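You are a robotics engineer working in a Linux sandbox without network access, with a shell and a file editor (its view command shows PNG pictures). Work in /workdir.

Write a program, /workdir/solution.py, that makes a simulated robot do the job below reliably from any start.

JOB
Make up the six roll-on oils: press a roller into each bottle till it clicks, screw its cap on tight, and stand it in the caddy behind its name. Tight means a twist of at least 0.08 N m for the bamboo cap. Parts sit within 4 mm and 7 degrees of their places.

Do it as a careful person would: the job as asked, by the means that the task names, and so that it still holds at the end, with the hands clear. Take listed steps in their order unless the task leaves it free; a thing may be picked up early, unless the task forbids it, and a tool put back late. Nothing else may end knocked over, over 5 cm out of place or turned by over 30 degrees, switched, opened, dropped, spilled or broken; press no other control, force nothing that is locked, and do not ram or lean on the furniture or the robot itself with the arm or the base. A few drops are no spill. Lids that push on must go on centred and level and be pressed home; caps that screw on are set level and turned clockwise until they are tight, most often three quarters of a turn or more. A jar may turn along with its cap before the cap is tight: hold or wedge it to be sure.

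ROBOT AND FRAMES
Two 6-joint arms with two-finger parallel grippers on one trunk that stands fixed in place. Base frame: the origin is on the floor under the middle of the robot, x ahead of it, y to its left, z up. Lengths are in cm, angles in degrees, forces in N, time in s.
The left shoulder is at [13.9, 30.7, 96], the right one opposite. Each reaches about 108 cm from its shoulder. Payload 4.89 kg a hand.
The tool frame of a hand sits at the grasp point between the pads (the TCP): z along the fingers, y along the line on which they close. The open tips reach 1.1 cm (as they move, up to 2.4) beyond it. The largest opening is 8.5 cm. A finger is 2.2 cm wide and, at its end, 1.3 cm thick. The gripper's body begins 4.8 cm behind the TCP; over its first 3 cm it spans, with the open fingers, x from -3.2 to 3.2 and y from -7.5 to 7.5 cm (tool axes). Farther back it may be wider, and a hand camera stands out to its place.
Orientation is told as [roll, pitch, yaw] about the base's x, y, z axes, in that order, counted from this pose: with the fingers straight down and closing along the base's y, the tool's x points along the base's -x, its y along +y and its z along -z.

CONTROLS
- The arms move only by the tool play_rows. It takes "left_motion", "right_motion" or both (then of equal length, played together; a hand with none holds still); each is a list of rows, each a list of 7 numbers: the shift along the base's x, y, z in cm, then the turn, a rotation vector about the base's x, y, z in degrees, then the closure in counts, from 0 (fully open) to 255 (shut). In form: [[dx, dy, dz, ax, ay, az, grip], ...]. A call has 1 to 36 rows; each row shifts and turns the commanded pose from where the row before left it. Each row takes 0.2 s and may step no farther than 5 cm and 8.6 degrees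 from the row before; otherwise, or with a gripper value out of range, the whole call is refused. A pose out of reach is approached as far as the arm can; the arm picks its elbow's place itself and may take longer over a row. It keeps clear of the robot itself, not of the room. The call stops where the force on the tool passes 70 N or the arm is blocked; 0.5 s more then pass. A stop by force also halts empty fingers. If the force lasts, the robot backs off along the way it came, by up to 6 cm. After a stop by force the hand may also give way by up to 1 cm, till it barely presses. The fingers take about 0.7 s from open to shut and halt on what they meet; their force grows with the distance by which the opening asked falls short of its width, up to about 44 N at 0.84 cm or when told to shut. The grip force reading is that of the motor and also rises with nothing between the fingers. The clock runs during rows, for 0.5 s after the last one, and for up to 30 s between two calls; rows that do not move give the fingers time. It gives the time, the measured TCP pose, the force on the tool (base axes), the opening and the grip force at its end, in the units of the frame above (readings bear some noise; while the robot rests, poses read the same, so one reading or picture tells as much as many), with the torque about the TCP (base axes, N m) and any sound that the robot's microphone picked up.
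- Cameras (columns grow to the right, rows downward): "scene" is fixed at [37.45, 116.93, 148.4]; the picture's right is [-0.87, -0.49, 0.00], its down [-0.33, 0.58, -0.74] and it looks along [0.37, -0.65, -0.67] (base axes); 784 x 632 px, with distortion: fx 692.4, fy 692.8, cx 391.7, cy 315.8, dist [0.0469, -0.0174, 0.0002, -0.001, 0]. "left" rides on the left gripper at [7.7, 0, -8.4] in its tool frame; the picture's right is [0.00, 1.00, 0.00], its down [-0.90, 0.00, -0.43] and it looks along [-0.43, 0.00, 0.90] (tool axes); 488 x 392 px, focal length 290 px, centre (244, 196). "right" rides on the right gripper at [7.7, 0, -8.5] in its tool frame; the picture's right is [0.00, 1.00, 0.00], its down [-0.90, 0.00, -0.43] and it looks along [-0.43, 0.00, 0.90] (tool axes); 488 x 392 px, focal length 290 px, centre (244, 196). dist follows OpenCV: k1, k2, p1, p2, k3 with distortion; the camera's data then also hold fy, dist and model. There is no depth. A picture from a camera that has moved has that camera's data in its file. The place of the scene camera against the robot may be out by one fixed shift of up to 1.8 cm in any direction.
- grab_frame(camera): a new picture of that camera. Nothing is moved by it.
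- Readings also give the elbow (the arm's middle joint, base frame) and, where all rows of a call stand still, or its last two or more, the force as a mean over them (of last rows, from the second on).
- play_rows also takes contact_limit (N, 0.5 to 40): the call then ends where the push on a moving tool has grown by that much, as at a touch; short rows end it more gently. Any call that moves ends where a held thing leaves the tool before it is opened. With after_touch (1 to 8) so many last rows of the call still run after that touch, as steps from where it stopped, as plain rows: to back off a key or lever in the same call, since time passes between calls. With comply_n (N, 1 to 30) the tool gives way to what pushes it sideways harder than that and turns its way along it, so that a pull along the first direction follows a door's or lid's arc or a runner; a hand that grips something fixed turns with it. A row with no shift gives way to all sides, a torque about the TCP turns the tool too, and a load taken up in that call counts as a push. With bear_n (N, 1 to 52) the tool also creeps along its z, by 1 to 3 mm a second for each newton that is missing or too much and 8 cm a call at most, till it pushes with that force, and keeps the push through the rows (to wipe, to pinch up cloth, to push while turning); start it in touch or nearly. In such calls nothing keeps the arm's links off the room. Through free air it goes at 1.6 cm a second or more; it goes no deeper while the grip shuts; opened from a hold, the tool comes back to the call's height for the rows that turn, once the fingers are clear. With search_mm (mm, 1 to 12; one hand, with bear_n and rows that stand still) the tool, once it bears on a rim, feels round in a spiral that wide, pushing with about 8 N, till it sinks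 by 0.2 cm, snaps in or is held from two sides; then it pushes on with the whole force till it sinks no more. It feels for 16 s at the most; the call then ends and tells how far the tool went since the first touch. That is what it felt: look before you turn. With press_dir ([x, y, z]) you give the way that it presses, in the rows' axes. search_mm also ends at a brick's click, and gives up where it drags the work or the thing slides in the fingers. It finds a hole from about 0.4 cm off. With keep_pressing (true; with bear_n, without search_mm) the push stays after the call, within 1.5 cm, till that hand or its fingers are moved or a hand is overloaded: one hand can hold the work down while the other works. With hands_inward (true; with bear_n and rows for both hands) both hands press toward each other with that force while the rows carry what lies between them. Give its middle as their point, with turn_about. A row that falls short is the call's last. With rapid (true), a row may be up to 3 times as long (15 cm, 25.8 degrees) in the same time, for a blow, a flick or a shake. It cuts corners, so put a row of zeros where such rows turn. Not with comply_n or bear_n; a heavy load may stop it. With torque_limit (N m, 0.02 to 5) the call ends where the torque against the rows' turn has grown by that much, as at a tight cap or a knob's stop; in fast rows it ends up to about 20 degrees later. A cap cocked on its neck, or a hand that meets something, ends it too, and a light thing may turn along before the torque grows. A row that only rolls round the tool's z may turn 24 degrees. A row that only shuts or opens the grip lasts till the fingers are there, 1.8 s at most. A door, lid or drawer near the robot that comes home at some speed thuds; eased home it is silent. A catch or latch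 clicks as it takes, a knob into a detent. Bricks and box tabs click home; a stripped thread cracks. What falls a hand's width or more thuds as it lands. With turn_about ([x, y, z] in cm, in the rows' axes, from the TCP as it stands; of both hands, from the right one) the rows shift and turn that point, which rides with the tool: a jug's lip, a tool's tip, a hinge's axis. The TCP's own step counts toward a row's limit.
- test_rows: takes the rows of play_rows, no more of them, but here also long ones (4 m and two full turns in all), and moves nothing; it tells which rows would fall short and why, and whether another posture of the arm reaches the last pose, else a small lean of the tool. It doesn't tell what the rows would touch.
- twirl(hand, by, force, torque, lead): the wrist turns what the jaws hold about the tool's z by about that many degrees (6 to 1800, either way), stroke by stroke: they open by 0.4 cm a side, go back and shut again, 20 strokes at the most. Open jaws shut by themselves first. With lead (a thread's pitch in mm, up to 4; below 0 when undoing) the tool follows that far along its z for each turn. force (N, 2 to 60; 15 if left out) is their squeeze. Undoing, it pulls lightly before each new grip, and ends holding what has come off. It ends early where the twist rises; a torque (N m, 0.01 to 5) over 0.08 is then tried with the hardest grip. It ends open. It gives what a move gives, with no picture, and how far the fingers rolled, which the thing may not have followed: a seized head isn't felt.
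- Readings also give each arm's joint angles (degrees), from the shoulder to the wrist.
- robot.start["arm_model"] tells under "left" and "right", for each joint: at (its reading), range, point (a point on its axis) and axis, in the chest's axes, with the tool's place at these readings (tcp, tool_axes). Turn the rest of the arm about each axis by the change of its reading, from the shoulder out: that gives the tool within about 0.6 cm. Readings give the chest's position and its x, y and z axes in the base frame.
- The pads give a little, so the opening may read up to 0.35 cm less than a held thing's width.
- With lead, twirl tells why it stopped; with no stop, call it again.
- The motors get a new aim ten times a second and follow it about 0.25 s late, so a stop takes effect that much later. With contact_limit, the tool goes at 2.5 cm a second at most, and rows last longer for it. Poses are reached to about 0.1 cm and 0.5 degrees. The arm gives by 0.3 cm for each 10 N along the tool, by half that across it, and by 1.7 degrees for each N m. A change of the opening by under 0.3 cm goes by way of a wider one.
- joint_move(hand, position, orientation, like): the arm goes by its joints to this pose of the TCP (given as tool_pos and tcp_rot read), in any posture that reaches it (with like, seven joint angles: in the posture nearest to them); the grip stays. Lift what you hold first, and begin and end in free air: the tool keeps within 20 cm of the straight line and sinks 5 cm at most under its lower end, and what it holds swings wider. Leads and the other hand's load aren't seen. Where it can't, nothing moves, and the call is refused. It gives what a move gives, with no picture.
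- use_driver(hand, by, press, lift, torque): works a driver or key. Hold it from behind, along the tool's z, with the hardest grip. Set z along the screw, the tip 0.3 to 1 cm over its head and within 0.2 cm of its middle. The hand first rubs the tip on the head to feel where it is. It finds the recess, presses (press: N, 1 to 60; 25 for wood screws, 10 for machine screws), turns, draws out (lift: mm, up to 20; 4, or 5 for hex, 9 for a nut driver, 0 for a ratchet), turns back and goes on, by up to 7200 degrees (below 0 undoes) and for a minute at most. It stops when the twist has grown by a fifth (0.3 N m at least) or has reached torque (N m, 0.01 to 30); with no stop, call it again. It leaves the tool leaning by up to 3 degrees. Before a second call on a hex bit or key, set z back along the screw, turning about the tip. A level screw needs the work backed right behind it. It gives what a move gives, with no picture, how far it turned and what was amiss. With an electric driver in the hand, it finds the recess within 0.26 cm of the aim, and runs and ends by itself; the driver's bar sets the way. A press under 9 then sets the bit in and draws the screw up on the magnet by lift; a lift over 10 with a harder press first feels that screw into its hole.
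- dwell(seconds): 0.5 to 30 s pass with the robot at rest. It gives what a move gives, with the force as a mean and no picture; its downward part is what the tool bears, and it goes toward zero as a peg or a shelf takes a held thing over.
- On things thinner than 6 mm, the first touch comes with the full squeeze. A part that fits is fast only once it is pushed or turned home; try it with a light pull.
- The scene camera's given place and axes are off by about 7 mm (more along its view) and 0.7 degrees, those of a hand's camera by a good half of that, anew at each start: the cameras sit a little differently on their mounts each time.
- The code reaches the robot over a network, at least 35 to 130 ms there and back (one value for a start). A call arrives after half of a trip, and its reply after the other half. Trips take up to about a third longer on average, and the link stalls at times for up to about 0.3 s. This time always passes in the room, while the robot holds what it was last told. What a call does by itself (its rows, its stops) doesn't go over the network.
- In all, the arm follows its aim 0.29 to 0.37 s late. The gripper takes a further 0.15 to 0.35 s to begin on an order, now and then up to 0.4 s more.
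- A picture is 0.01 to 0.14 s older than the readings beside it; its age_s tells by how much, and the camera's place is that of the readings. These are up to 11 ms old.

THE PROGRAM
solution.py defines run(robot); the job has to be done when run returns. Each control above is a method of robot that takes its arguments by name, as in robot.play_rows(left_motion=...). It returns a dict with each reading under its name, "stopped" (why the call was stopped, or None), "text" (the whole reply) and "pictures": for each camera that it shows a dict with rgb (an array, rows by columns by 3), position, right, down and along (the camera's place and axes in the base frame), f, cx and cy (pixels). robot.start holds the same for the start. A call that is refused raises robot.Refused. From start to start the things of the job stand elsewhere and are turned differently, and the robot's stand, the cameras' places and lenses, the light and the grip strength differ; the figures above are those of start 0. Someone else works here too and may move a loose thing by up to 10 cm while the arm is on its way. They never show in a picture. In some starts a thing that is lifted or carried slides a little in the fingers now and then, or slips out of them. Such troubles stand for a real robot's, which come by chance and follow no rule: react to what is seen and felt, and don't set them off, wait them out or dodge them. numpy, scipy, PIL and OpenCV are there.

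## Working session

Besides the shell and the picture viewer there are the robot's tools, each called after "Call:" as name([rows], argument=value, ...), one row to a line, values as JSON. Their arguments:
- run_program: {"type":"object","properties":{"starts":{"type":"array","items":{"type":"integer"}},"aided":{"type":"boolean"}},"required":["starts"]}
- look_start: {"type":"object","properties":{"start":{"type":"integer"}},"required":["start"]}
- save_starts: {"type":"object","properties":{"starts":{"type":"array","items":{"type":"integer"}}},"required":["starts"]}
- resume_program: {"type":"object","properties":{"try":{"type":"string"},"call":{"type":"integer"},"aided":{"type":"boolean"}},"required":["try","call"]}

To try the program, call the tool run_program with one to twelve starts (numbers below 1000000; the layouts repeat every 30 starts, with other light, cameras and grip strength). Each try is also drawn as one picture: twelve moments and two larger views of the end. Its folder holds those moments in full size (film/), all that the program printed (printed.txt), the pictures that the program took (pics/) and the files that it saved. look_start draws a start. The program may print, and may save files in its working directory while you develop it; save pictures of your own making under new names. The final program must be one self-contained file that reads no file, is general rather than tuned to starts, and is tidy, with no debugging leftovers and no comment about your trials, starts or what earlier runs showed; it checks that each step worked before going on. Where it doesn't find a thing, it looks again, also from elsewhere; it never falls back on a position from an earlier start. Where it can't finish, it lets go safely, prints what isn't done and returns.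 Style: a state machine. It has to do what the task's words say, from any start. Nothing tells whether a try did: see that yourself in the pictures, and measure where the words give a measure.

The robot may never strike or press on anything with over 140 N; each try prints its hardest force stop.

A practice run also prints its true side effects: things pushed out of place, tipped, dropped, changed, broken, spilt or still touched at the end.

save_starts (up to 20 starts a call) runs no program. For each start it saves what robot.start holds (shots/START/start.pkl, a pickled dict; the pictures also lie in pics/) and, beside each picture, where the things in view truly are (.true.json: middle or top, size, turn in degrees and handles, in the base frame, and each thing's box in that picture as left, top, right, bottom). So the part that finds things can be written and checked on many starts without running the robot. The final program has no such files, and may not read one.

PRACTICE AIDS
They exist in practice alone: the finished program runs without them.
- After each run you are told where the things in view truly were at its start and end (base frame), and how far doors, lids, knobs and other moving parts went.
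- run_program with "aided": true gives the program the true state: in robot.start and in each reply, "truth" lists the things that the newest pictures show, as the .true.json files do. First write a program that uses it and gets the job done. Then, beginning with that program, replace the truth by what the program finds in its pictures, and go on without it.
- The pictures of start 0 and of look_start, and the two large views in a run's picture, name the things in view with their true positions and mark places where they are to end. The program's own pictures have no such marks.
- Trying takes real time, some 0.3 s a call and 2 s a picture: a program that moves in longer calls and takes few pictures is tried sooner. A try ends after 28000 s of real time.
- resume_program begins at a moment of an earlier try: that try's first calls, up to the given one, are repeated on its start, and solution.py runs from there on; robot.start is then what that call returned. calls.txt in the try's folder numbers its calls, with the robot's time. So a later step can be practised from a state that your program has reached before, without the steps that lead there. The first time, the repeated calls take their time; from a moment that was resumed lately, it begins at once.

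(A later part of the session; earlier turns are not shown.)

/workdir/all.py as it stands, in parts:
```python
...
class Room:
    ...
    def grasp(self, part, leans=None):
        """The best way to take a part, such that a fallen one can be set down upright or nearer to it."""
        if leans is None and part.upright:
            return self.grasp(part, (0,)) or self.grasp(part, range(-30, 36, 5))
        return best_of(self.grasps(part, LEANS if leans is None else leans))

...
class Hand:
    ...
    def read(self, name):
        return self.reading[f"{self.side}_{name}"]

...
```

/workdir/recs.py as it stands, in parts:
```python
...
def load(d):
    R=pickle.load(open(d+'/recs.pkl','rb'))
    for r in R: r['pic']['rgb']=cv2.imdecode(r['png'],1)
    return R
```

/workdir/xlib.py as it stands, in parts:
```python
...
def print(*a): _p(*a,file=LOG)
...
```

```bash
cd /workdir && n=$(grep -n "MISHAP seat_cap" runs/011_start0/log.txt | head -1 | cut -d: -f1); sed -n "$((n-115)),$((n))p" runs/011_start0/log.txt | cut -c1-210 | sed 's/stopped in row/sir/; s/the force on the tool changed by as much as was asked/FORCE/'
```

```text
  #656 t1544.8 l 14r [63.93, 19.93, 84.16] [0.0, -0.3, 144.1] F [0.3, -0.1, -0.2] Tz -0.04 w 3.61 0.1  
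  #657 t1546.0 l 2r [64.03, 19.99, 84.35] [0.0, -0.3, 144.1] F [-0.2, -0.4, 0.3] Tz 0.01 w 3.61 0.0  
  #658 t1547.2 l 2r [63.93, 19.92, 84.36] [0.0, -0.3, 144.0] F [0.7, 0.2, -0.5] Tz -0.02 w 3.61 0.1  
  #659 t1548.7 l 1r [63.95, 19.95, 84.37] [0.0, -0.3, 144.1] F [0.7, 1.0, -0.1] Tz 0.01 w 2.51 21.4  
  #660 t1552.6 l 14r [63.96, 19.94, 84.11] [0.0, -0.2, -161.1] F [0.3, -0.2, 3.3] Tz 0.04 w 2.51 21.9 {'bear_n': 4, 'torque_limit': 0.2} 
  #661 t1554.0 l 1r [63.96, 19.93, 84.01] [0.0, -0.2, -160.7] F [-0.2, 0.0, -0.4] Tz 0.02 w 3.65 0.0  
  #662 t1557.6 l 14r [63.92, 20.02, 84.02] [0.0, -0.2, 144.5] F [-0.6, 0.1, 1.1] Tz -0.01 w 3.65 0.0  
  #663 t1559.1 l 1r [63.93, 20.01, 84.03] [0.0, -0.2, 144.5] F [0.8, -0.6, -0.3] Tz 0.0 w 2.53 21.1  
  #664 t1561.2 l 14r [64.04, 19.99, 83.93] [-0.2, -0.4, 25.5] F [1.2, 0.7, 0.4] Tz -0.04 w 2.57 22.9 {'bear_n': 4, 'torque_limit': 0.2} ['sir 8 (left hand): the torque grew by the amount asked; the c
  #665 t1563.1 l 5r [64.05, 20.0, 83.92] [-0.2, -0.4, 18.1] F [1.1, -0.6, -0.2] Tz 0.13 w 2.57 21.9  
  #666 t1564.5 l 1r [64.05, 19.99, 83.92] [-0.2, -0.4, 17.9] F [0.0, -0.7, -0.4] Tz 0.03 w 3.55 0.1  
  #667 t1566.5 l 6r [64.02, 20.0, 83.9] [-0.1, -0.5, 143.9] F [-0.1, -0.7, -0.2] Tz 0.01 w 3.55 0.1  
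  #668 t1568.1 l 1r [63.99, 19.95, 83.9] [0.0, -0.5, 143.9] F [-0.3, -1.6, 0.0] Tz 0.03 w 2.62 25.8  
  #669 t1569.4 l 14r [64.01, 19.92, 83.79] [-0.1, -0.4, 116.6] F [0.5, -0.2, -0.6] Tz -0.1 w 2.62 25.9 {'bear_n': 4, 'torque_limit': 0.2} ['sir 3 (left hand): the torque grew by the amount asked; the
  #670 t1571.2 l 5r [64.06, 19.93, 83.78] [0.0, -0.4, 107.8] F [-2.0, -1.4, -0.8] Tz 0.17 w 2.62 25.6  
  #671 t1572.6 l 1r [64.05, 19.95, 83.79] [0.0, -0.4, 107.5] F [-0.6, -0.1, -1.1] Tz 0.01 w 3.6 0.1  
screw 772.548 0.17 0.792
== stow call 671 yellow ('cap', '', array([67.53, 43.08, 75.52]))
  #672 t1581.3 l 36r [63.99, 20.01, 87.98] [-0.4, -0.1, -134.8] F [-0.9, 0.2, -0.7] Tz -0.03 w 3.6 0.1  
  #673 t1582.6 l 2r [63.99, 20.01, 88.0] [-0.3, -0.1, -134.7] F [0.4, 0.1, 0.2] Tz 0.02 w 3.6 0.1  
  #674 t1584.3 l 1r [63.99, 20.01, 87.99] [-0.3, -0.1, -134.7] F [0.0, -0.7, 0.6] Tz 0.01 w 3.85 0.0  
  #675 t1587.5 l 11r [64.0, 20.01, 84.03] [0.0, 0.1, -135.1] F [0.4, -0.3, 0.0] Tz -0.04 w 3.85 0.1 {'contact_limit': 4} 
  #676 t1589.1 l 1r [64.01, 20.0, 84.05] [0.1, 0.1, -135.1] F [1.1, -0.3, -0.1] Tz -0.02 w 2.56 43.7  
  #677 t1590.5 r 1r [62.86, 19.35, 77.31] [0.0, 82.1, -150.9] F [-0.5, -0.8, 0.6] Tz 0.0 w 4.59 0.1  
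  #678 t1593.0 r 8r [54.29, 14.36, 78.73] [0.0, 82.1, -150.9] F [0.0, 0.0, 0.0] Tz 0.01 w 4.59 0.0  
  #679 t1598.6 l 24r [86.04, 49.56, 92.6] [0.2, 0.1, 15.0] F [-1.0, 0.8, -1.0] Tz 0.0 w 2.56 44.0  
  #681 t1601.6 l 10r [91.48, 51.92, 90.08] [-0.2, 0.1, 59.7] F [0.2, 0.4, -0.5] Tz -0.01 w 2.56 43.7  
caddy Block(top=array([91.07, 49.12, 77.17]), yaw=np.float64(283.8670120620727), size=(35.0, 8.0, 3.2)) 0.751 Block(top=array([91.03, 49.1 , 77.17]), yaw=np.float64(283.8670120620727), size=(35.0, 8.0, 3.2))
  #683 t1604.8 l 7r [91.6, 52.04, 88.03] [-0.2, 0.1, 60.2] F [-0.7, -0.5, -1.1] Tz 0.0 w 2.56 43.3 {'contact_limit': 4} 
  #684 t1606.0 l 2r [91.55, 52.17, 88.01] [-0.2, 0.1, 60.2] F [0.2, -1.1, -0.7] Tz 0.01 w 2.56 43.2  
  #685 t1607.2 l 2r [91.44, 52.07, 88.08] [-0.2, 0.1, 60.2] F [-0.6, -0.1, -1.7] Tz 0.0 w 2.56 43.8  
  #686 t1608.4 l 2r [91.45, 52.08, 88.08] [-0.2, 0.1, 60.2] F [0.0, -0.1, 0.3] Tz -0.01 w 2.56 43.4  
  #687 t1613.5 l 29r [91.51, 52.12, 85.05] [-0.2, 0.0, 60.2] F [1.3, -0.8, -0.8] Tz -0.01 w 2.56 44.0 {'contact_limit': 3} ["sir 22 (left hand): FORCE;
FEEL oil 0.0 xy [-0.03  0.03] lean 0 click True
  #688 t1615.0 l 1r [91.46, 52.2, 85.07] [0.2, -0.3, 60.2] F [0.1, -0.6, -0.3] Tz 0.02 w 3.48 0.1  
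== inspect call 688 None ('bottle', 'blue', array([66.7 , 57.65, 77.67]))
  #689 t1618.8 l 14r [67.81, 56.33, 89.06] [-0.3, 0.4, 136.7] F [0.3, 0.0, -0.4] Tz -0.02 w 3.48 0.2  
  #690 t1620.7 l 1r [67.82, 56.33, 89.06] [-0.3, 0.4, 136.7] F [-0.6, 0.0, 0.1] Tz 0.02 w 8.48 0.1  
  #692 t1625.3 l 18r [65.25, 56.89, 89.11] [0.1, -0.1, 26.7] F [0.3, -0.3, -0.3] Tz 0.01 w 8.48 0.1  
  #694 t1629.9 l 18r [66.56, 59.4, 89.09] [-0.1, -0.1, -83.4] F [-0.4, 0.4, -0.1] Tz 0.0 w 8.48 0.1  
FOUND ('bottle', 'blue', array([66.7 , 57.62, 77.67]), 0, ('blue r', 'err', array([-0.1 ,  0.02, -0.03]), 'tilt', 0)) cpu 1.212
== clamp call 695 None ('bottle', 'blue', array([66.7 , 57.62, 77.67]))
  #696 t1632.5 r 3r [54.36, 14.46, 78.72] [0.0, 82.1, -149.9] F [-0.5, 0.3, -0.3] Tz 0.0 w 4.59 0.0  
  #697 t1637.2 l 19r [66.72, 57.56, 85.82] [0.1, 0.2, 30.0] F [0.2, 0.6, 0.3] Tz 0.01 w 8.48 0.1  
  #698 t1639.1 l 1r [66.72, 57.55, 85.83] [0.1, 0.2, 30.0] F [0.2, -0.1, 0.1] Tz -0.02 w 3.88 0.0  
  #699 t1642.5 l 13r [66.69, 57.64, 80.7] [0.1, -0.2, 30.0] F [-0.3, -0.5, -0.2] Tz 0.01 w 3.88 0.2 {'contact_limit': 4} 
  #700 t1643.9 l 1r [66.7, 57.56, 80.74] [0.1, -0.2, 30.0] F [0.5, 0.3, 0.3] Tz -0.01 w 2.54 43.7  
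  #701 t1648.6 l 19r [63.98, 20.13, 89.18] [-0.2, -0.4, -59.9] F [-0.3, -0.8, -0.5] Tz -0.01 w 2.54 43.6  
  #702 t1652.8 l 17r [63.95, 20.01, 82.16] [0.0, 0.0, -59.9] F [0.2, 0.0, 0.3] Tz 0.0 w 2.54 44.0 {'contact_limit': 4} 
  #703 t1654.0 l 2r [64.04, 20.03, 81.94] [0.0, 0.0, -59.9] F [-0.2, -0.3, -0.2] Tz 0.0 w 2.54 44.1  
  #704 t1656.8 l 17r [64.04, 20.03, 80.75] [0.0, 0.0, -59.9] F [-0.4, 0.3, 0.3] Tz -0.01 w 2.54 43.7 {'contact_limit': 3} ["sir 11 (left hand): FORCE; 
FEEL bottle 0.01 xy [0.06 0.  ] lean 0 click True
  #705 t1658.3 l 1r [64.04, 20.03, 80.76] [0.0, 0.0, -59.9] F [-0.4, 0.2, -0.4] Tz 0.0 w 3.73 0.1  
  #706 t1660.5 l 7r [64.08, 19.85, 92.37] [0.0, 0.0, -59.9] F [0.6, 0.2, 0.3] Tz 0.02 w 3.73 0.1  
  #707 t1665.9 r 23r [63.01, 19.47, 77.18] [0.0, 82.1, -149.9] F [0.5, -0.6, 0.8] Tz -0.01 w 4.59 0.0 {'contact_limit': 4} 
  #708 t1667.1 r 2r [63.0, 19.48, 77.25] [0.0, 82.1, -149.9] F [0.8, 0.0, 0.5] Tz 0.02 w 4.59 0.0  
  #709 t1668.8 r 1r [63.0, 19.47, 77.26] [0.0, 82.1, -149.9] F [0.2, -0.4, 0.1] Tz 0.02 w 2.49 44.1  
WORK [64.02 20.06 77.67]
== inspect call 709 blue ('roller', '', array([63.55, 73.9 , 75.09]))
  #710 t1674.2 l 22r [62.97, 75.7, 86.66] [-0.1, 0.1, -69.4] F [-0.5, 0.5, 0.1] Tz 0.02 w 3.73 0.1  
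  #711 t1676.0 l 1r [62.96, 75.7, 86.67] [-0.1, 0.1, -69.4] F [0.1, 0.7, -0.3] Tz -0.01 w 8.53 0.1  
  #713 t1680.6 l 18r [62.29, 72.69, 86.57] [0.2, 0.1, 40.6] F [-0.9, -0.5, 0.8] Tz 0.02 w 8.53 0.0  
  #715 t1685.3 l 18r [65.0, 73.04, 86.49] [0.2, 0.0, 150.7] F [0.5, 0.4, 0.0] Tz 0.01 w 8.53 0.0  
FOUND ('roller', '', array([63.55, 73.9 , 75.09]), 0, ('roller', 'err', array([-0.05,  0.1 , -0.01]), 'tilt', 0)) cpu 1.141
== press_roller call 716 blue ('roller', '', array([63.55, 73.9 , 75.09]))
  #717 t1690.8 l 18r [63.69, 73.77, 80.2] [-0.1, 0.1, 45.1] F [0.3, -0.1, -0.2] Tz 0.03 w 8.53 0.0  
  #718 t1693.0 l 1r [63.69, 73.77, 80.2] [-0.1, 0.1, 45.1] F [0.6, -0.6, -0.2] Tz -0.03 w 2.84 0.1  
  #719 t1695.5 l 8r [63.57, 73.97, 77.4] [-0.1, 0.1, 45.1] F [0.7, 0.9, 0.1] Tz 0.04 w 2.84 0.2 {'contact_limit': 4} 
  #720 t1696.7 l 2r [63.47, 73.89, 77.5] [-0.1, 0.1, 45.1] F [-0.1, 0.3, -0.1] Tz -0.01 w 2.84 0.0  
  #721 t1697.9 l 2r [63.64, 73.85, 77.52] [-0.1, 0.1, 45.1] F [0.3, 0.6, 0.0] Tz 0.01 w 2.84 0.1  
  #722 t1699.1 l 2r [63.58, 73.95, 77.51] [-0.1, 0.1, 45.1] F [0.4, -0.2, -1.3] Tz 0.02 w 2.84 0.0  
  #723 t1700.6 l 1r [63.58, 73.95, 77.51] [-0.1, 0.1, 44.6] F [0.2, 0.0, -0.7] Tz 0.01 w 1.51 43.5  
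  #724 t1706.3 l 24r [64.12, 20.17, 87.19] [0.1, -0.3, 0.3] F [0.9, -0.4, 0.5] Tz -0.02 w 1.51 43.9  
  #725 t1708.3 l 6r [63.95, 19.96, 85.66] [-0.1, 0.2, -0.2] F [-0.2, 0.5, -0.1] Tz 0.03 w 1.51 44.2 {'contact_limit': 4} 
  #726 t1709.5 l 2r [64.09, 20.06, 85.49] [-0.1, 0.2, -0.2] F [-0.5, 0.0, 0.7] Tz 0.03 w 1.51 43.5  
  #727 t1710.7 l 2r [64.1, 20.06, 85.6] [-0.1, 0.2, -0.2] F [-0.5, 0.3, -0.6] Tz 0.01 w 1.51 44.0  
  #728 t1714.2 l 19r [64.07, 20.04, 84.1] [-0.1, 0.2, -0.2] F [0.5, 1.4, 0.7] Tz 0.03 w 1.51 44.3 {'contact_limit': 8} ['heard: snap', "sir 14 (left hand): the force on the tool changed by as much as
FEEL roller -0.01 xy [-0.01 -0.02] lean 0 click True
  #729 t1715.6 l 1r [64.0, 20.01, 84.13] [-0.1, 0.2, -0.2] F [0.1, -0.1, 0.0] Tz -0.01 w 2.62 0.1  
== inspect call 729 blue ('cap', '', array([73.68, 13.  , 75.52]))
  #730 t1720.0 l 17r [73.85, 11.25, 86.93] [0.3, 0.0, 97.0] F [-0.3, -0.7, -0.3] Tz 0.0 w 2.62 0.0  
  #731 t1721.8 l 1r [73.85, 11.26, 86.93] [0.3, 0.0, 97.4] F [0.0, -0.3, -0.9] Tz 0.01 w 8.52 0.1  
  #733 t1726.5 l 18r [72.09, 13.43, 86.98] [-0.2, -0.2, -12.8] F [0.0, -0.6, 0.1] Tz 0.0 w 8.52 0.1  
  #735 t1731.1 l 18r [74.51, 14.42, 86.9] [-0.1, 0.3, -122.7] F [-0.8, 0.9, 0.3] Tz -0.01 w 8.52 0.0  
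FOUND ('cap', '', array([73.67, 13.03, 75.52]), 0, ('bamboo', 'err', array([-0.12,  0.03, -0.08]), 'tilt', 0)) cpu 1.514
== seat_cap call 736 blue ('cap', '', array([73.67, 13.03, 75.52]))
  #737 t1737.7 l 20r [73.63, 13.01, 81.13] [0.0, 0.1, -0.1] F [0.6, 0.4, -0.5] Tz -0.01 w 8.52 0.1  
  #738 t1739.3 l 1r [73.63, 13.01, 81.14] [0.0, 0.1, -0.1] F [0.2, 0.1, -0.3] Tz 0.01 w 3.89 0.0  
  #739 t1742.0 l 9r [73.8, 12.96, 77.59] [0.0, 0.1, -0.1] F [-0.5, 0.6, 0.0] Tz -0.02 w 3.89 0.0 {'contact_limit': 4} 
  #740 t1743.2 l 2r [73.73, 12.99, 77.67] [0.0, 0.1, -0.1] F [0.1, -0.3, 0.0] Tz -0.02 w 3.89 0.1  
  #741 t1744.6 l 1r [73.73, 12.98, 77.67] [0.2, -0.2, -0.1] F [-0.1, -0.5, 0.5] Tz 0.01 w 2.56 44.1  
  #742 t1747.7 l 11r [63.81, 20.07, 89.2] [0.1, -0.1, 15.0] F [0.0, -0.2, -0.6] Tz -0.03 w 2.56 44.3  
  #743 t1749.9 l 7r [64.17, 20.14, 87.17] [0.0, -0.1, 15.0] F [0.0, -0.2, -0.6] Tz -0.01 w 2.56 44.0 {'contact_limit': 4} 
  #744 t1751.1 l 2r [64.07, 20.07, 87.15] [0.0, -0.1, 15.0] F [0.4, -0.3, 0.1] Tz 0.01 w 2.56 44.0  
  #745 t1754.0 l 26r [64.14, 20.06, 85.9] [0.1, -0.1, 15.0] F [-0.1, 0.0, 0.6] Tz -0.02 w 2.56 44.0 {'contact_limit': 3} ["sir 11 (left hand): FORCE; t
FEEL cap 1.33 xy [ 0.07 -0.02] lean 0 click True
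  #746 t1755.6 l 4r [63.94, 19.99, 87.24] [-0.5, -0.2, 15.0] F [-0.8, -0.1, -0.6] Tz -0.01 w 2.56 43.7  
  #747 t1757.0 l 3r [63.89, 20.08, 87.17] [0.0, -0.1, 15.0] F [-0.4, -0.8, 0.3] Tz 0.0 w 2.56 43.8 {'contact_limit': 4} 
  #748 t1758.3 l 2r [63.79, 20.01, 87.19] [0.0, -0.1, 15.0] F [0.1, -0.3, -1.1] Tz -0.01 w 2.56 43.8  
  #749 t1761.1 l 26r [63.77, 19.95, 85.81] [0.1, -0.2, 15.0] F [2.1, 0.3, -0.7] Tz 0.0 w 2.56 43.9 {'contact_limit': 3} ["sir 11 (left hand): FORCE; th
FEEL cap 1.24 xy [-0.06 -0.06] lean 0 click True
  #750 t1762.7 l 4r [64.32, 20.23, 87.28] [0.0, -0.1, 15.0] F [0.1, -0.3, 0.3] Tz -0.01 w 2.56 44.1  
  #751 t1764.2 l 3r [64.29, 20.12, 87.15] [0.2, -0.6, 15.0] F [0.2, -0.8, -0.2] Tz 0.03 w 2.56 44.1 {'contact_limit': 4} 
  #752 t1766.9 l 26r [64.21, 20.05, 86.01] [0.2, -0.5, 15.0] F [-0.7, 0.3, 0.1] Tz 0.0 w 2.56 43.6 {'contact_limit': 3} ["sir 11 (left hand): FORCE; th
FEEL cap 1.44 xy [-0.11 -0.09] lean 0 click True
  #753 t1768.5 l 4r [63.63, 19.96, 87.21] [0.0, -0.1, 15.0] F [0.5, -0.3, -1.1] Tz 0.0 w 2.56 43.7  
  #754 t1770.0 l 3r [63.63, 19.96, 87.21] [0.0, -0.1, 15.0] F [0.3, -0.6, 0.2] Tz 0.0 w 2.56 43.5 {'contact_limit': 4} 
  #755 t1772.5 l 26r [63.68, 19.93, 86.06] [0.0, -0.2, 15.0] F [0.8, 0.8, 0.7] Tz 0.03 w 2.56 43.8 {'contact_limit': 3} ["sir 9 (left hand): FORCE; the
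FEEL cap 1.49 xy [ 0.09 -0.02] lean 0 click True
  #756 t1774.1 l 4r [64.48, 20.28, 87.23] [0.0, -0.1, 15.0] F [0.4, -0.4, -0.1] Tz -0.02 w 2.56 44.1  
  #757 t1775.5 l 3r [64.5, 20.19, 87.23] [0.0, -0.1, 15.0] F [0.3, -0.6, -1.3] Tz -0.02 w 2.56 44.5 {'contact_limit': 4} 
  #758 t1776.8 l 2r [64.63, 20.23, 87.14] [0.0, -0.1, 15.0] F [0.6, -0.3, -0.7] Tz 0.01 w 2.56 43.4  
  #759 t1778.0 l 2r [64.51, 20.17, 87.15] [0.0, -0.1, 15.0] F [-0.7, -0.5, -0.1] Tz 0.01 w 2.56 43.8  
  #760 t1780.5 l 26r [64.52, 20.12, 86.25] [0.0, 0.0, 15.0] F [-0.3, 0.3, -0.3] Tz -0.01 w 2.56 43.7 {'contact_limit': 3} ["sir 9 (left hand): FORCE; t
FEEL cap 1.68 xy [-0.04 -0.09] lean 0 click True
!! MISHAP seat_cap Mishap("the cap doesn't go onto the neck")
```

```bash
cd /workdir && cat recs.py && cat > an1.py <<'E'
import re, sys, pickle, numpy as np
np.set_printoptions(precision=2, suppress=True, linewidth=200)
run=sys.argv[1]
import glob
for d in sorted(glob.glob(f'runs/{run}_start*')):
    recs=pickle.load(open(d+'/recs.pkl','rb'))
    L=open(d+'/log.txt').read().split('\n')
    print('---',d)
    work=None; state=None; last=None; n=0; col=None; out=''
    for l in L:
        if l.startswith('  #'):
            n=int(l.split()[0][1:])
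            m=re.match(r'  #\d+ t\S+ l \S+ (\[.*?\]) (\[.*?\])',l)
            if m: last=np.array(eval(m[1])), np.array(eval(m[2]))
        elif l.startswith('WORK'):
            work=np.array(l[6:-1].split(),float)
        elif l.startswith('=='):
            if out: print(out); out=''
            state=l.split()[1]; col=l.split()[4]
        elif l.startswith('FOUND'): found=l
        elif l.startswith('FEEL') and state in('seat_cap','press_roller'):
            h=float(l.split()[2])
            if not out:
                ts=[(abs(r['n']-n),t) for r in recs for t in r['truth'] if t['name'].startswith(col+' r') and abs(t['centre'][0]-work[0])<1.5 and abs(t['centre'][1]-work[1])<1.5 and -25<r['n']-n<5]
                t=min(ts,key=lambda x:x[0])[1] if ts else None
                e=re.search(r"'err', array\((\[.*?\])",found)
                out=f"{state[:5]} #{n} {col} est-true {work-t['centre'] if t else None} tilt {t and t['tilt']} yaw {last[1][2]:.0f} founderr {e and e[1]} hand-work {(last[0]-work)[:2]} h"
            out+=f' {h:.2f}'
E
python an1.py 011 | cut -c1-200
```

```text
import pickle,cv2,numpy as np,glob
def load(d):
    R=pickle.load(open(d+'/recs.pkl','rb'))
    for r in R: r['pic']['rgb']=cv2.imdecode(r['png'],1)
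    return R
--- runs/011_start0
press #74 red est-true [-0.01  0.   -0.03] tilt 0 yaw -135 founderr [-0.02,  0.  , -0.01] hand-work [0.02 0.02] h 0.04
seat_ #91 red est-true [-0.01  0.   -0.03] tilt 0 yaw 15 founderr [ 9.17, -7.33, -0.08] hand-work [-0.02  0.06] h 0.48
seat_ #214 red est-true [ 0.01 -0.06 -0.03] tilt 0 yaw 15 founderr [ 9.9 ,  0.03, -0.08] hand-work [-0.03 -0.04] h 0.33
seat_ #341 red est-true [ 0.05  0.   -0.03] tilt 0 yaw 15 founderr [10.  , -0.15, -0.08] hand-work [-0.1  -0.02] h -0.00
press #427 purple est-true [ 0.06  0.08 -0.03] tilt 0 yaw -120 founderr [-0.05,  0.03, -0.01] hand-work [0.02 0.11] h -0.01
seat_ #442 purple est-true [ 0.06  0.08 -0.03] tilt 0 yaw 15 founderr [ 4.  , -5.02, -0.08] hand-work [-0.06 -0.08] h 0.33
press #532 green est-true [-0.04 -0.05 -0.03] tilt 0 yaw -105 founderr [-0.05,  0.  , -0.01] hand-work [0.09 0.38] h -0.09
seat_ #549 green est-true [-0.04 -0.05 -0.03] tilt 0 yaw 15 founderr [-0.08,  0.  , -0.08] hand-work [-0.09 -0.03] h 0.00
press #631 yellow est-true [-0.04 -0.02 -0.03] tilt 0 yaw -135 founderr [ 9.55, -8.12, -0.01] hand-work [0.04 0.02] h -0.01
seat_ #648 yellow est-true [-0.04 -0.02 -0.03] tilt 0 yaw 15 founderr [-0.07, -0.02, -0.08] hand-work [ 0.   -0.02] h 0.02
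press #728 blue est-true [ 0.02 -0.04 -0.03] tilt 0 yaw -0 founderr [-0.05,  0.1 , -0.01] hand-work [ 0.05 -0.02] h -0.01
seat_ #745 blue est-true [ 0.02 -0.04 -0.03] tilt 0 yaw 15 founderr [-0.12,  0.03, -0.08] hand-work [0.12 0.  ] h 1.33 1.24 1.44 1.49 1.68
--- runs/011_start1
press #75 red est-true [-0.08 -0.05 -0.04] tilt 0 yaw -120 founderr [ 0.12,  0.02, -0.02] hand-work [0.08 0.15] h 0.00
seat_ #94 red est-true [-0.08 -0.05 -0.04] tilt 0 yaw -0 founderr [ 8.68, -2.48, -0.09] hand-work [-0.01 -0.02] h 0.88
press #196 yellow est-true [-0.04 -0.03 -0.04] tilt 0 yaw -135 founderr [ 0.05,  0.05, -0.02] hand-work [0.01 0.  ] h 0.02
seat_ #213 yellow est-true [-0.04 -0.03 -0.04] tilt 0 yaw 15 founderr [ 0.05,  0.08, -0.09] hand-work [0.04 0.03] h -0.33
press #317 orange est-true [ 0.03  0.03 -0.04] tilt 0 yaw -0 founderr [ 0.08,  0.02, -0.02] hand-work [ 0.11 -0.02] h -0.00
seat_ #333 orange est-true [ 0.03  0.03 -0.04] tilt 0 yaw 15 founderr [13.45,  0.33, -0.09] hand-work [0.   0.01] h -0.05
press #410 green est-true [-0.02 -0.04 -0.04] tilt 0 yaw -135 founderr [ 0.02,  0.08, -0.02] hand-work [ 0.03 -0.01] h 0.02
seat_ #426 green est-true [-0.02 -0.04 -0.04] tilt 0 yaw 30 founderr [ 0.  ,  0.05, -0.09] hand-work [0.07 0.  ] h -0.00
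seat_ #553 green est-true [ 0.08  0.03 -0.04] tilt 0 yaw 15 founderr [ 0.08,  0.03, -0.09] hand-work [ 0.08 -0.07] h 0.35
press #642 blue est-true [-0.01  0.01 -0.04] tilt 0 yaw -0 founderr [ 0.08,  0.05, -0.02] hand-work [-0.04  0.03] h 0.74
seat_ #660 blue est-true [ 0.09  0.01 -0.04] tilt 0 yaw 15 founderr [ 0.05,  0.  , -0.09] hand-work [-0.04  0.01] h -0.03
press #742 purple est-true [ 0.04  0.04 -0.04] tilt 0 yaw -135 founderr [-28.45,  19.35,  -7.62] hand-work [0.17 0.01] h 0.80
seat_ #762 purple est-true [ 0.04  0.04 -0.04] tilt 0 yaw 15 founderr [ 0.  ,  0.07, -0.09] hand-work [-0.02  0.  ] h -0.03
--- runs/011_start2
press #75 green est-true [-0.03 -0.12 -0.01] tilt 0 yaw -120 founderr [0.05, 0.  , 0.01] hand-work [0.15 0.15] h 0.01
seat_ #94 green est-true [-0.03 -0.02 -0.01] tilt 0 yaw 15 founderr [18.95, -2.43, -0.06] hand-work [0.04 0.06] h 0.36
press #175 yellow est-true [-0.04 -0.13 -0.01] tilt 0 yaw -135 founderr [ 0.07, -0.05,  0.01] hand-work [0.04 0.05] h 0.01
seat_ #192 yellow est-true [-0.04 -0.03 -0.01] tilt 0 yaw 15 founderr [ 0.03,  0.03, -0.06] hand-work [0.09 0.03] h 0.39
press #286 red est-true [-0.13 -0.08 -0.01] tilt 0 yaw -120 founderr [ 0.02, -0.05,  0.01] hand-work [0.16 0.15] h 0.01
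seat_ #307 red est-true [-0.13 -0.08 -0.01] tilt 0 yaw 15 founderr [ 0.1 , -0.07, -0.06] hand-work [0.19 0.07] h -0.05
--- runs/011_start3
press #75 purple est-true [-0.05  0.06 -0.03] tilt 0 yaw -135 founderr [-0.03, -0.03, -0.01] hand-work [ 0.05 -0.03] h 0.01
seat_ #95 purple est-true [-0.05  0.06 -0.03] tilt 0 yaw 15 founderr [-0.03,  0.  , -0.08] hand-work [-0.06 -0.03] h -0.01
press #173 yellow est-true [ 0.07  0.06 -0.03] tilt 0 yaw -105 founderr [ 0.03, -0.03, -0.01] hand-work [0.04 0.49] h 0.01
seat_ #191 yellow est-true [ 0.07  0.06 -0.03] tilt 0 yaw 15 founderr [-4.97,  7.  , -0.08] hand-work [-0.1  -0.03] h 1.27 -0.02
seat_ #319 yellow est-true [ 0.04 -0.02 -0.03] tilt 0 yaw 15 founderr [ 8.4 , -1.28, -0.08] hand-work [-0.04  0.06] h 0.50
press #442 green est-true [-0.05  0.01 -0.03] tilt 0 yaw -135 founderr [-0.08, -0.02, -0.01] hand-work [0.07 0.02] h 0.00
seat_ #460 green est-true [-0.05  0.01 -0.03] tilt 0 yaw 15 founderr [-0.1 ,  0.03, -0.08] hand-work [0.03 0.06] h 0.47
press #558 red est-true [ 0.01 -0.01 -0.03] tilt 0 yaw 0 founderr [-0.02,  0.02, -0.01] hand-work [-0.05  0.  ] h 0.01
seat_ #576 red est-true [ 0.01 -0.01 -0.03] tilt 0 yaw 15 founderr [-0.1 ,  0.05, -0.08] hand-work [-0.11 -0.07] h 0.41
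--- runs/011_start4
press #79 yellow est-true [-0.06 -0.06 -0.03] tilt 0 yaw -135 founderr [ 0.1 , -0.05, -0.01] hand-work [-0.01  0.06] h -0.01
seat_ #97 yellow est-true [-0.06 -0.06 -0.03] tilt 0 yaw 15 founderr [ 0.08, -0.05, -0.08] hand-work [ 0.08 -0.01] h 0.42
press #178 red est-true [ 0.01  0.   -0.03] tilt 0 yaw -135 founderr [ 0.08, -0.1 , -0.01] hand-work [ 0.02 -0.03] h -0.01
seat_ #195 red est-true [ 0.01  0.   -0.03] tilt 0 yaw 15 founderr [ 5.4 , -5.2 , -0.08] hand-work [0.03 0.02] h -0.04
press #389 purple est-true [-0.09 -0.08 -0.03] tilt 0 yaw -135 founderr [ 8.47,  5.83, -0.01] hand-work [-0.03 -0.01] h 0.01
seat_ #407 purple est-true [-0.09 -0.08 -0.03] tilt 0 yaw 15 founderr [ 0.1 , -0.05, -0.08] hand-work [-0.02 -0.1 ] h 1.31 1.38 1.28 1.78 1.66
seat_ #495 purple est-true [ 0.03 -0.02 -0.03] tilt 0 yaw 15 founderr [ 0.08, -0.05, -0.08] hand-work [0.12 0.06] h -0.02
press #587 blue est-true [-0.05 -0.04 -0.03] tilt 0 yaw -136 founderr [ 0.08, -0.02, -0.01] hand-work [-0.08 -0.01] h 0.02
seat_ #603 blue est-true [ 0.05 -0.04 -0.03] tilt 0 yaw 15 founderr [ 0.05, -0.08, -0.08] hand-work [ 0.08 -0.01] h 0.34
press #677 green est-true [ 0.05  0.04 -0.03] tilt 0 yaw -135 founderr [ 0.12, -0.05, -0.01] hand-work [0.19 0.11] h 0.80
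seat_ #696 green est-true [ 0.05  0.04 -0.03] tilt 0 yaw 15 founderr [ 0.1 , -0.07, -0.08] hand-work [-0.02  0.  ] h -0.02
seat_ #822 green est-true [-0.07 -0.06 -0.03] tilt 0 yaw 15 founderr [ 0.05, -0.08, -0.08] hand-work [ 0.07 -0.01] h -0.01
press #900 orange est-true [-0.06 -0.03 -0.03] tilt 0 yaw -120 founderr [ 0.12, -0.1 , -0.01] hand-work [0.13 0.22] h -0.00
seat_ #916 orange est-true [-0.06 -0.03 -0.03] tilt 0 yaw 15 founderr [-28.2 ,  -7.03,  -7.38] hand-work [ 0.09 -0.06] h 0.47
--- runs/011_start5
press #74 purple est-true [-0.01 -0.06 -0.04] tilt 0 yaw -135 founderr [-0.03, -0.1 , -0.02] hand-work [-0.14 -0.09] h 0.79
seat_ #92 purple est-true [-0.01 -0.06 -0.04] tilt 0 yaw 15 founderr [15.5 , -6.9 , -0.09] hand-work [ 0.   -0.07] h 0.48
press #165 red est-true [ 0.02  0.02 -0.04] tilt 0 yaw -120 founderr [ 3.55, -9.15, -0.02] hand-work [0.17 0.23] h -0.00
seat_ #183 red est-true [ 0.02  0.02 -0.04] tilt 0 yaw 15 founderr [ 0.  , -0.08, -0.09] hand-work [-0.03  0.02] h -0.03
seat_ #370 red est-true [ 0.   -0.02 -0.04] tilt 0 yaw 15 founderr [ 0.05, -0.  , -0.09] hand-work [0.04 0.14] h 0.50
press #470 yellow est-true [ 0.    0.02 -0.04] tilt 0 yaw -135 founderr [ 0.03, -0.02, -0.02] hand-work [ 0.05 -0.02] h 0.02
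seat_ #487 yellow est-true [ 0.    0.02 -0.04] tilt 0 yaw 15 founderr [ 3.35, -7.4 , -0.09] hand-work [0.06 0.05] h 0.34
press #665 blue est-true [-0.06 -0.04 -0.04] tilt 0 yaw -135 founderr [ 0.05, -0.07, -0.02] hand-work [0.03 0.05] h 0.03
seat_ #682 blue est-true [-0.06 -0.04 -0.04] tilt 0 yaw 15 founderr [ 0.02,  0.  , -0.09] hand-work [0.07 0.06] h -0.03
press #765 orange est-true [-0.02 -0.03 -0.04] tilt 0 yaw -120 founderr [ 0.08, -0.02, -0.02] hand-work [0.15 0.24] h -0.01
seat_ #781 orange est-true [-0.02 -0.03 -0.04] tilt 0 yaw 15 founderr [ 0.  ,  0.  , -0.09] hand-work [0.03 0.13] h 0.38
press #874 green est-true [ 0.01  0.04 -0.04] tilt 0 yaw -135 founderr [ 0.08,  0.  , -0.02] hand-work [0.05 0.02] h 0.03
seat_ #891 green est-true [ 0.01  0.04 -0.04] tilt 0 yaw 15 founderr [ 0.  , -0.05, -0.09] hand-work [ 0.03 -0.06] h 0.34
--- runs/011_start6
press #72 purple est-true [ 0.01 -0.02 -0.03] tilt 0 yaw 0 founderr [ 0.02,  0.05, -0.01] hand-work [ 0.07 -0.01] h 0.03
seat_ #152 purple est-true [ 0.06  0.06 -0.03] tilt 0 yaw 15 founderr [ 0.1 ,  0.08, -0.08] hand-work [-0.03 -0.1 ] h -0.02
seat_ #278 purple est-true [ 0.11  0.04 -0.03] tilt 0 yaw 0 founderr [ 0.03,  0.07, -0.08] hand-work [0.03 0.  ] h 0.39
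press #727 red est-true [ 0.01  0.05 -0.03] tilt 0 yaw -120 founderr [ 0.03, -0.05, -0.01] hand-work [0.06 0.12] h 0.02
seat_ #744 red est-true [ 0.01  0.05 -0.03] tilt 0 yaw 15 founderr [ 0.  ,  0.03, -0.08] hand-work [-0.05  0.01] h -0.03
--- runs/011_start7
press #78 red est-true [-0.03 -0.02 -0.03] tilt 0 yaw -120 founderr [ 0.08, -0.02, -0.01] hand-work [0.09 0.15] h -0.00
seat_ #96 red est-true [-0.03 -0.02 -0.03] tilt 0 yaw 15 founderr [ 0.05,  0.  , -0.08] hand-work [0.07 0.09] h 0.34
press #178 yellow est-true [-0.1  -0.05 -0.03] tilt 0 yaw -135 founderr [ 0.08, -0.05, -0.01] hand-work [ 0.04 -0.04] h 0.03
seat_ #196 yellow est-true [-0.1  -0.05 -0.03] tilt 0 yaw 0 founderr [ 0.08, -0.05, -0.08] hand-work [0.14 0.01] h -0.03
press #432 purple est-true [-0.06 -0.06 -0.03] tilt 0 yaw -135 founderr [ 0.08, -0.07, -0.01] hand-work [-0.15 -0.04] h 0.79
seat_ #452 purple est-true [-0.06  0.04 -0.03] tilt 0 yaw 0 founderr [ 0.05, -0.02, -0.08] hand-work [-0.01 -0.02] h -0.02
press #528 blue est-true [-0.09 -0.03 -0.03] tilt 0 yaw -135 founderr [ 0.1 ,  0.  , -0.01] hand-work [0.01 0.02] h -0.00
seat_ #546 blue est-true [-0.09 -0.03 -0.03] tilt 0 yaw 15 founderr [-2.12,  8.57, -0.08] hand-work [ 0.02 -0.08] h 0.43
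seat_ #669 blue est-true [ 0.06 -0.02 -0.03] tilt 0 yaw 30 founderr [ 8.67,  8.12, -0.08] hand-work [ 0.29 -0.01] h 1.50 1.29 1.39 1.52 1.68
seat_ #770 blue est-true [ 0.03  0.05 -0.03] tilt 0 yaw 15 founderr [ 8.6 ,  7.98, -0.08] hand-work [-0.02  0.13] h 1.35 1.34 1.47 1.56 1.53
seat_ #870 blue est-true [-0.06  0.02 -0.03] tilt 0 yaw 15 founderr [ 5.75, 10.9 , -0.08] hand-work [-0.1  -0.01] h 1.28 1.42 1.32 1.51 1.60
seat_ #965 blue est-true [ 0.03 -0.06 -0.03] tilt 0 yaw 30 founderr [ 5.65, 11.  , -0.08] hand-work [0.05 0.07] h 0.01
press #1172 green est-true [-0.06 -0.02 -0.03] tilt 0 yaw 0 founderr [ 0.07, -0.05, -0.01] hand-work [-0.04  0.02] h 0.02
seat_ #1190 green est-true [-0.06 -0.02 -0.03] tilt 0 yaw 15 founderr [11.98, -2.43, -0.08] hand-work [-0.05 -0.03] h 0.48
--- runs/011_start8
press #75 purple est-true [ 0.05  0.01 -0.02] tilt 0 yaw -135 founderr [0. , 0.1, 0. ] hand-work [-0.11  0.21] h 0.76
seat_ #94 purple est-true [ 0.05  0.01 -0.02] tilt 0 yaw -0 founderr [ 0.05,  0.07, -0.07] hand-work [ 0.05 -0.09] h -0.03
press #187 red est-true [ 0.02 -0.04 -0.02] tilt 0 yaw 0 founderr [  0.4, -12.7,   0. ] hand-work [-0.02  0.  ] h 0.00
seat_ #206 red est-true [ 0.02 -0.04 -0.02] tilt 0 yaw 15 founderr [-0.03,  0.05, -0.07] hand-work [ 0.18 -0.03] h 1.31 1.31 1.36 1.38 1.54
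seat_ #290 red est-true [ 0.08  0.09 -0.02] tilt 0 yaw 15 founderr [ 0.02,  0.1 , -0.07] hand-work [-0.04  0.09] h 1.32 1.33 1.66 1.41 1.73
seat_ #386 red est-true [-0.11 -0.08 -0.02] tilt 0 yaw 15 founderr [ 0.02,  0.  , -0.07] hand-work [ 0.09 -0.11] h 1.30 1.28 1.39 1.71 1.76
seat_ #479 red est-true [ 0.03  0.   -0.02] tilt 0 yaw 15 founderr [ 0.03,  0.02, -0.07] hand-work [-0.08 -0.1 ] h 0.41
seat_ #608 red est-true [-0.02 -0.03 -0.02] tilt 0 yaw -0 founderr [-0.03,  0.05, -0.07] hand-work [ 0.   -0.09] h 0.36
press #688 yellow est-true [ 0.05  0.01 -0.02] tilt 0 yaw -135 founderr [0. , 0.1, 0. ] hand-work [-0.08 -0.06] h 0.02
seat_ #707 yellow est-true [ 0.05  0.01 -0.02] tilt 0 yaw 15 founderr [ -6.12, -14.6 ,  -7.37] hand-work [-0.06  0.07] h 0.33
press #804 orange est-true [ 0.01 -0.04 -0.02] tilt 0 yaw -135 founderr [0.  , 0.08, 0.  ] hand-work [-0.07 -0.06] h 0.01
seat_ #823 orange est-true [ 0.01 -0.04 -0.02] tilt 0 yaw 15 founderr [ 4.53, -6.25, -0.07] hand-work [-0.08  0.04] h 0.38
press #1036 blue est-true [ 0.   -0.07 -0.02] tilt 0 yaw -135 founderr [0.  , 0.02, 0.  ] hand-work [-0.06  0.11] h 0.05
seat_ #1054 blue est-true [ 0.1  -0.07 -0.02] tilt 0 yaw 15 founderr [ 0.  ,  0.02, -0.07] hand-work [-0.02  0.07] h -0.02
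seat_ #1179 blue est-true [-0.03 -0.02 -0.02] tilt 0 yaw 15 founderr [-0.03,  0.1 , -0.07] hand-work [ 0.07 -0.01] h 0.40
--- runs/011_start9
press #91 yellow est-true [ 0.02  0.03 -0.03] tilt 0 yaw 0 founderr [ 0.08,  0.1 , -0.01] hand-work [ 0.03 -0.05] h -0.00
seat_ #109 yellow est-true [ 0.02  0.03 -0.03] tilt 0 yaw 15 founderr [-0.05,  0.1 , -0.08] hand-work [-0.09 -0.03] h -0.03
press #331 red est-true [-0.02 -0.02 -0.03] tilt 0 yaw -135 founderr [ 0.05, -0.03, -0.01] hand-work [-0.04 -0.02] h -0.01
seat_ #348 red est-true [-0.02 -0.02 -0.03] tilt 0 yaw 15 founderr [11.9 ,  8.95, -0.08] hand-work [-0.06  0.  ] h 0.34
seat_ #473 red est-true [ 0.02  0.04 -0.03] tilt 0 yaw 15 founderr [ 13.57, -10.37,  -0.08] hand-work [0.01 0.02] h 0.37
seat_ #598 red est-true [-0.04 -0.03 -0.03] tilt 0 yaw 15 founderr [ 13.55, -10.25,  -0.08] hand-work [0.15 0.1 ] h 0.00
press #701 purple est-true [ 0.03  0.02 -0.03] tilt 0 yaw -0 founderr [ 0.  ,  0.08, -0.01] hand-work [ 0.06 -0.02] h 0.01
seat_ #717 purple est-true [ 0.03  0.02 -0.03] tilt 0 yaw 15 founderr [ 0.02,  0.08, -0.08] hand-work [0.05 0.03] h 0.43
press #819 blue est-true [ 0.06  0.08 -0.03] tilt 0 yaw -135 founderr [ 0.02,  0.  , -0.01] hand-work [-0.03  0.  ] h 0.79
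seat_ #838 blue est-true [ 0.06  0.08 -0.03] tilt 0 yaw 15 founderr [ 0.02,  0.05, -0.08] hand-work [-0.09 -0.04] h -0.04
seat_ #964 blue est-true [-0.05 -0.01 -0.03] tilt 0 yaw 15 founderr [-0.02,  0.07, -0.08] hand-work [0.06 0.03] h 0.01
seat_ #1086 blue est-true [ 0.    0.03 -0.03] tilt 0 yaw 15 founderr [-0.02,  0.05, -0.08] hand-work [-0.06 -0.06] h -0.03
press #1165 orange est-true [ 0.02  0.02 -0.03] tilt 0 yaw -0 founderr [-15.83,  -8.75,  -7.61] hand-work [ 0.04 -0.06] h 0.03
seat_ #1182 orange est-true [ 0.02  0.02 -0.03] tilt 0 yaw 15 founderr [ 0.  ,  0.07, -0.08] hand-work [0.02 0.01] h -0.02
press #1251 green est-true [ 0.06  0.13 -0.03] tilt 0 yaw 0 founderr [ 0.08,  0.1 , -0.01] hand-work [ 0.08 -0.07] h 0.01
seat_ #1267 green est-true [ 0.06  0.13 -0.03] tilt 0 yaw 15 founderr [ -3.83, -25.67,  -7.38] hand-work [ 0.05 -0.01] h 1.28 1.36 1.49 1.46 1.67
seat_ #1357 green est-true [ 0.02 -0.06 -0.03] tilt 0 yaw 30 founderr [-18.82, -11.75,  -7.38] hand-work [0.   0.04] h 0.36
```

```bash
cd /workdir && cat > an2.py <<'E'
import re, sys, pickle, numpy as np, glob
from scipy.spatial.transform import Rotation as R
np.set_printoptions(precision=2, suppress=True, linewidth=200)
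DOWN=np.diag([-1.,1,-1])
rows=[]
for d in sorted(glob.glob(f'runs/{sys.argv[1]}_start*')):
    recs=pickle.load(open(d+'/recs.pkl','rb'))
    L=open(d+'/log.txt').read().split('\n')
    work=None; state=None; n=0
    for l in L:
        if l.startswith('  #'):
            n=int(l.split()[0][1:])
            m=re.match(r'  #\d+ t\S+ l \S+ (\[.*?\]) (\[.*?\]) F (\[.*?\]) Tz \S+ w (\S+) (\S+)',l)
            if m:
                last=np.array(eval(m[1])), R.from_euler('xyz',eval(m[2]),degrees=True).as_matrix()@DOWN, np.array(eval(m[3]))
                if state=='seat_cap' and grasp is None and float(m[5])>30: grasp=last; gn=n
        elif l.startswith('WORK'): work=np.array(l[6:-1].split(),float)
        elif l.startswith('=='): state=l.split()[1]; col=l.split()[4]; grasp=None; k=0
        elif l.startswith('FEEL') and state=='seat_cap':
            h=float(l.split()[2])
            ts=[(abs(r['n']-n),t) for r in recs for t in r['truth'] if t['name'].startswith(col+' r') and np.abs(np.array(t['centre'][:2])-work[:2]).max()<1.5 and -45<r['n']-n<0]
            cs=[(abs(r['n']-gn),t) for r in recs for t in r['truth'] if 'cap' in t['name'] and np.abs(np.array(t['centre'][:2])-grasp[0][:2]).max()<1.5 and -25<r['n']-gn<0]
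            rs=[(abs(r['n']-n),t) for r in recs for t in r['truth'] if 'roller' in t['name'] and np.abs(np.array(t['centre'][:2])-work[:2]).max()<1.5 and t['centre'][2]>81 and -45<r['n']-n<0]
            if not ts: continue
            b=np.array(min(ts,key=lambda x:x[0])[1]['centre'])
            ro=min(rs,key=lambda x:x[0])[1] if rs else None
            loc=np.array([np.nan,0,3.7])
            if cs:
                c=np.array(min(cs,key=lambda x:x[0])[1]['centre']); loc=(c-[0,0,1.55]-grasp[0])@grasp[1]; loc[1]=0
            foot=last[0]+last[1]@np.nan_to_num(loc)
            off=(foot-b)@last[1]
            rows.append((h,d[-1],n,k,loc[0],off[0],off[1],ro and (np.array(ro['centre'])-b,ro['tilt']),last[2]@last[1])); k+=1
for r in sorted(rows,key=lambda r:r[0]): print('h %.2f s%s #%d k%d gx %.2f  off %.2f %.2f'%r[:7],r[7],r[8]) if r[3]<3 else 0
E
python an2.py 011
```

```text
Traceback (most recent call last):
  File "/workdir/an2.py", line 22, in <module>
    cs=[(abs(r['n']-gn),t) for r in recs for t in r['truth'] if 'cap' in t['name'] and np.abs(np.array(t['centre'][:2])-grasp[0][:2]).max()<1.5 and -25<r['n']-gn<0]
                                                                                                                        ~~~~~^^^
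TypeError: 'NoneType' object is not subscriptable
```

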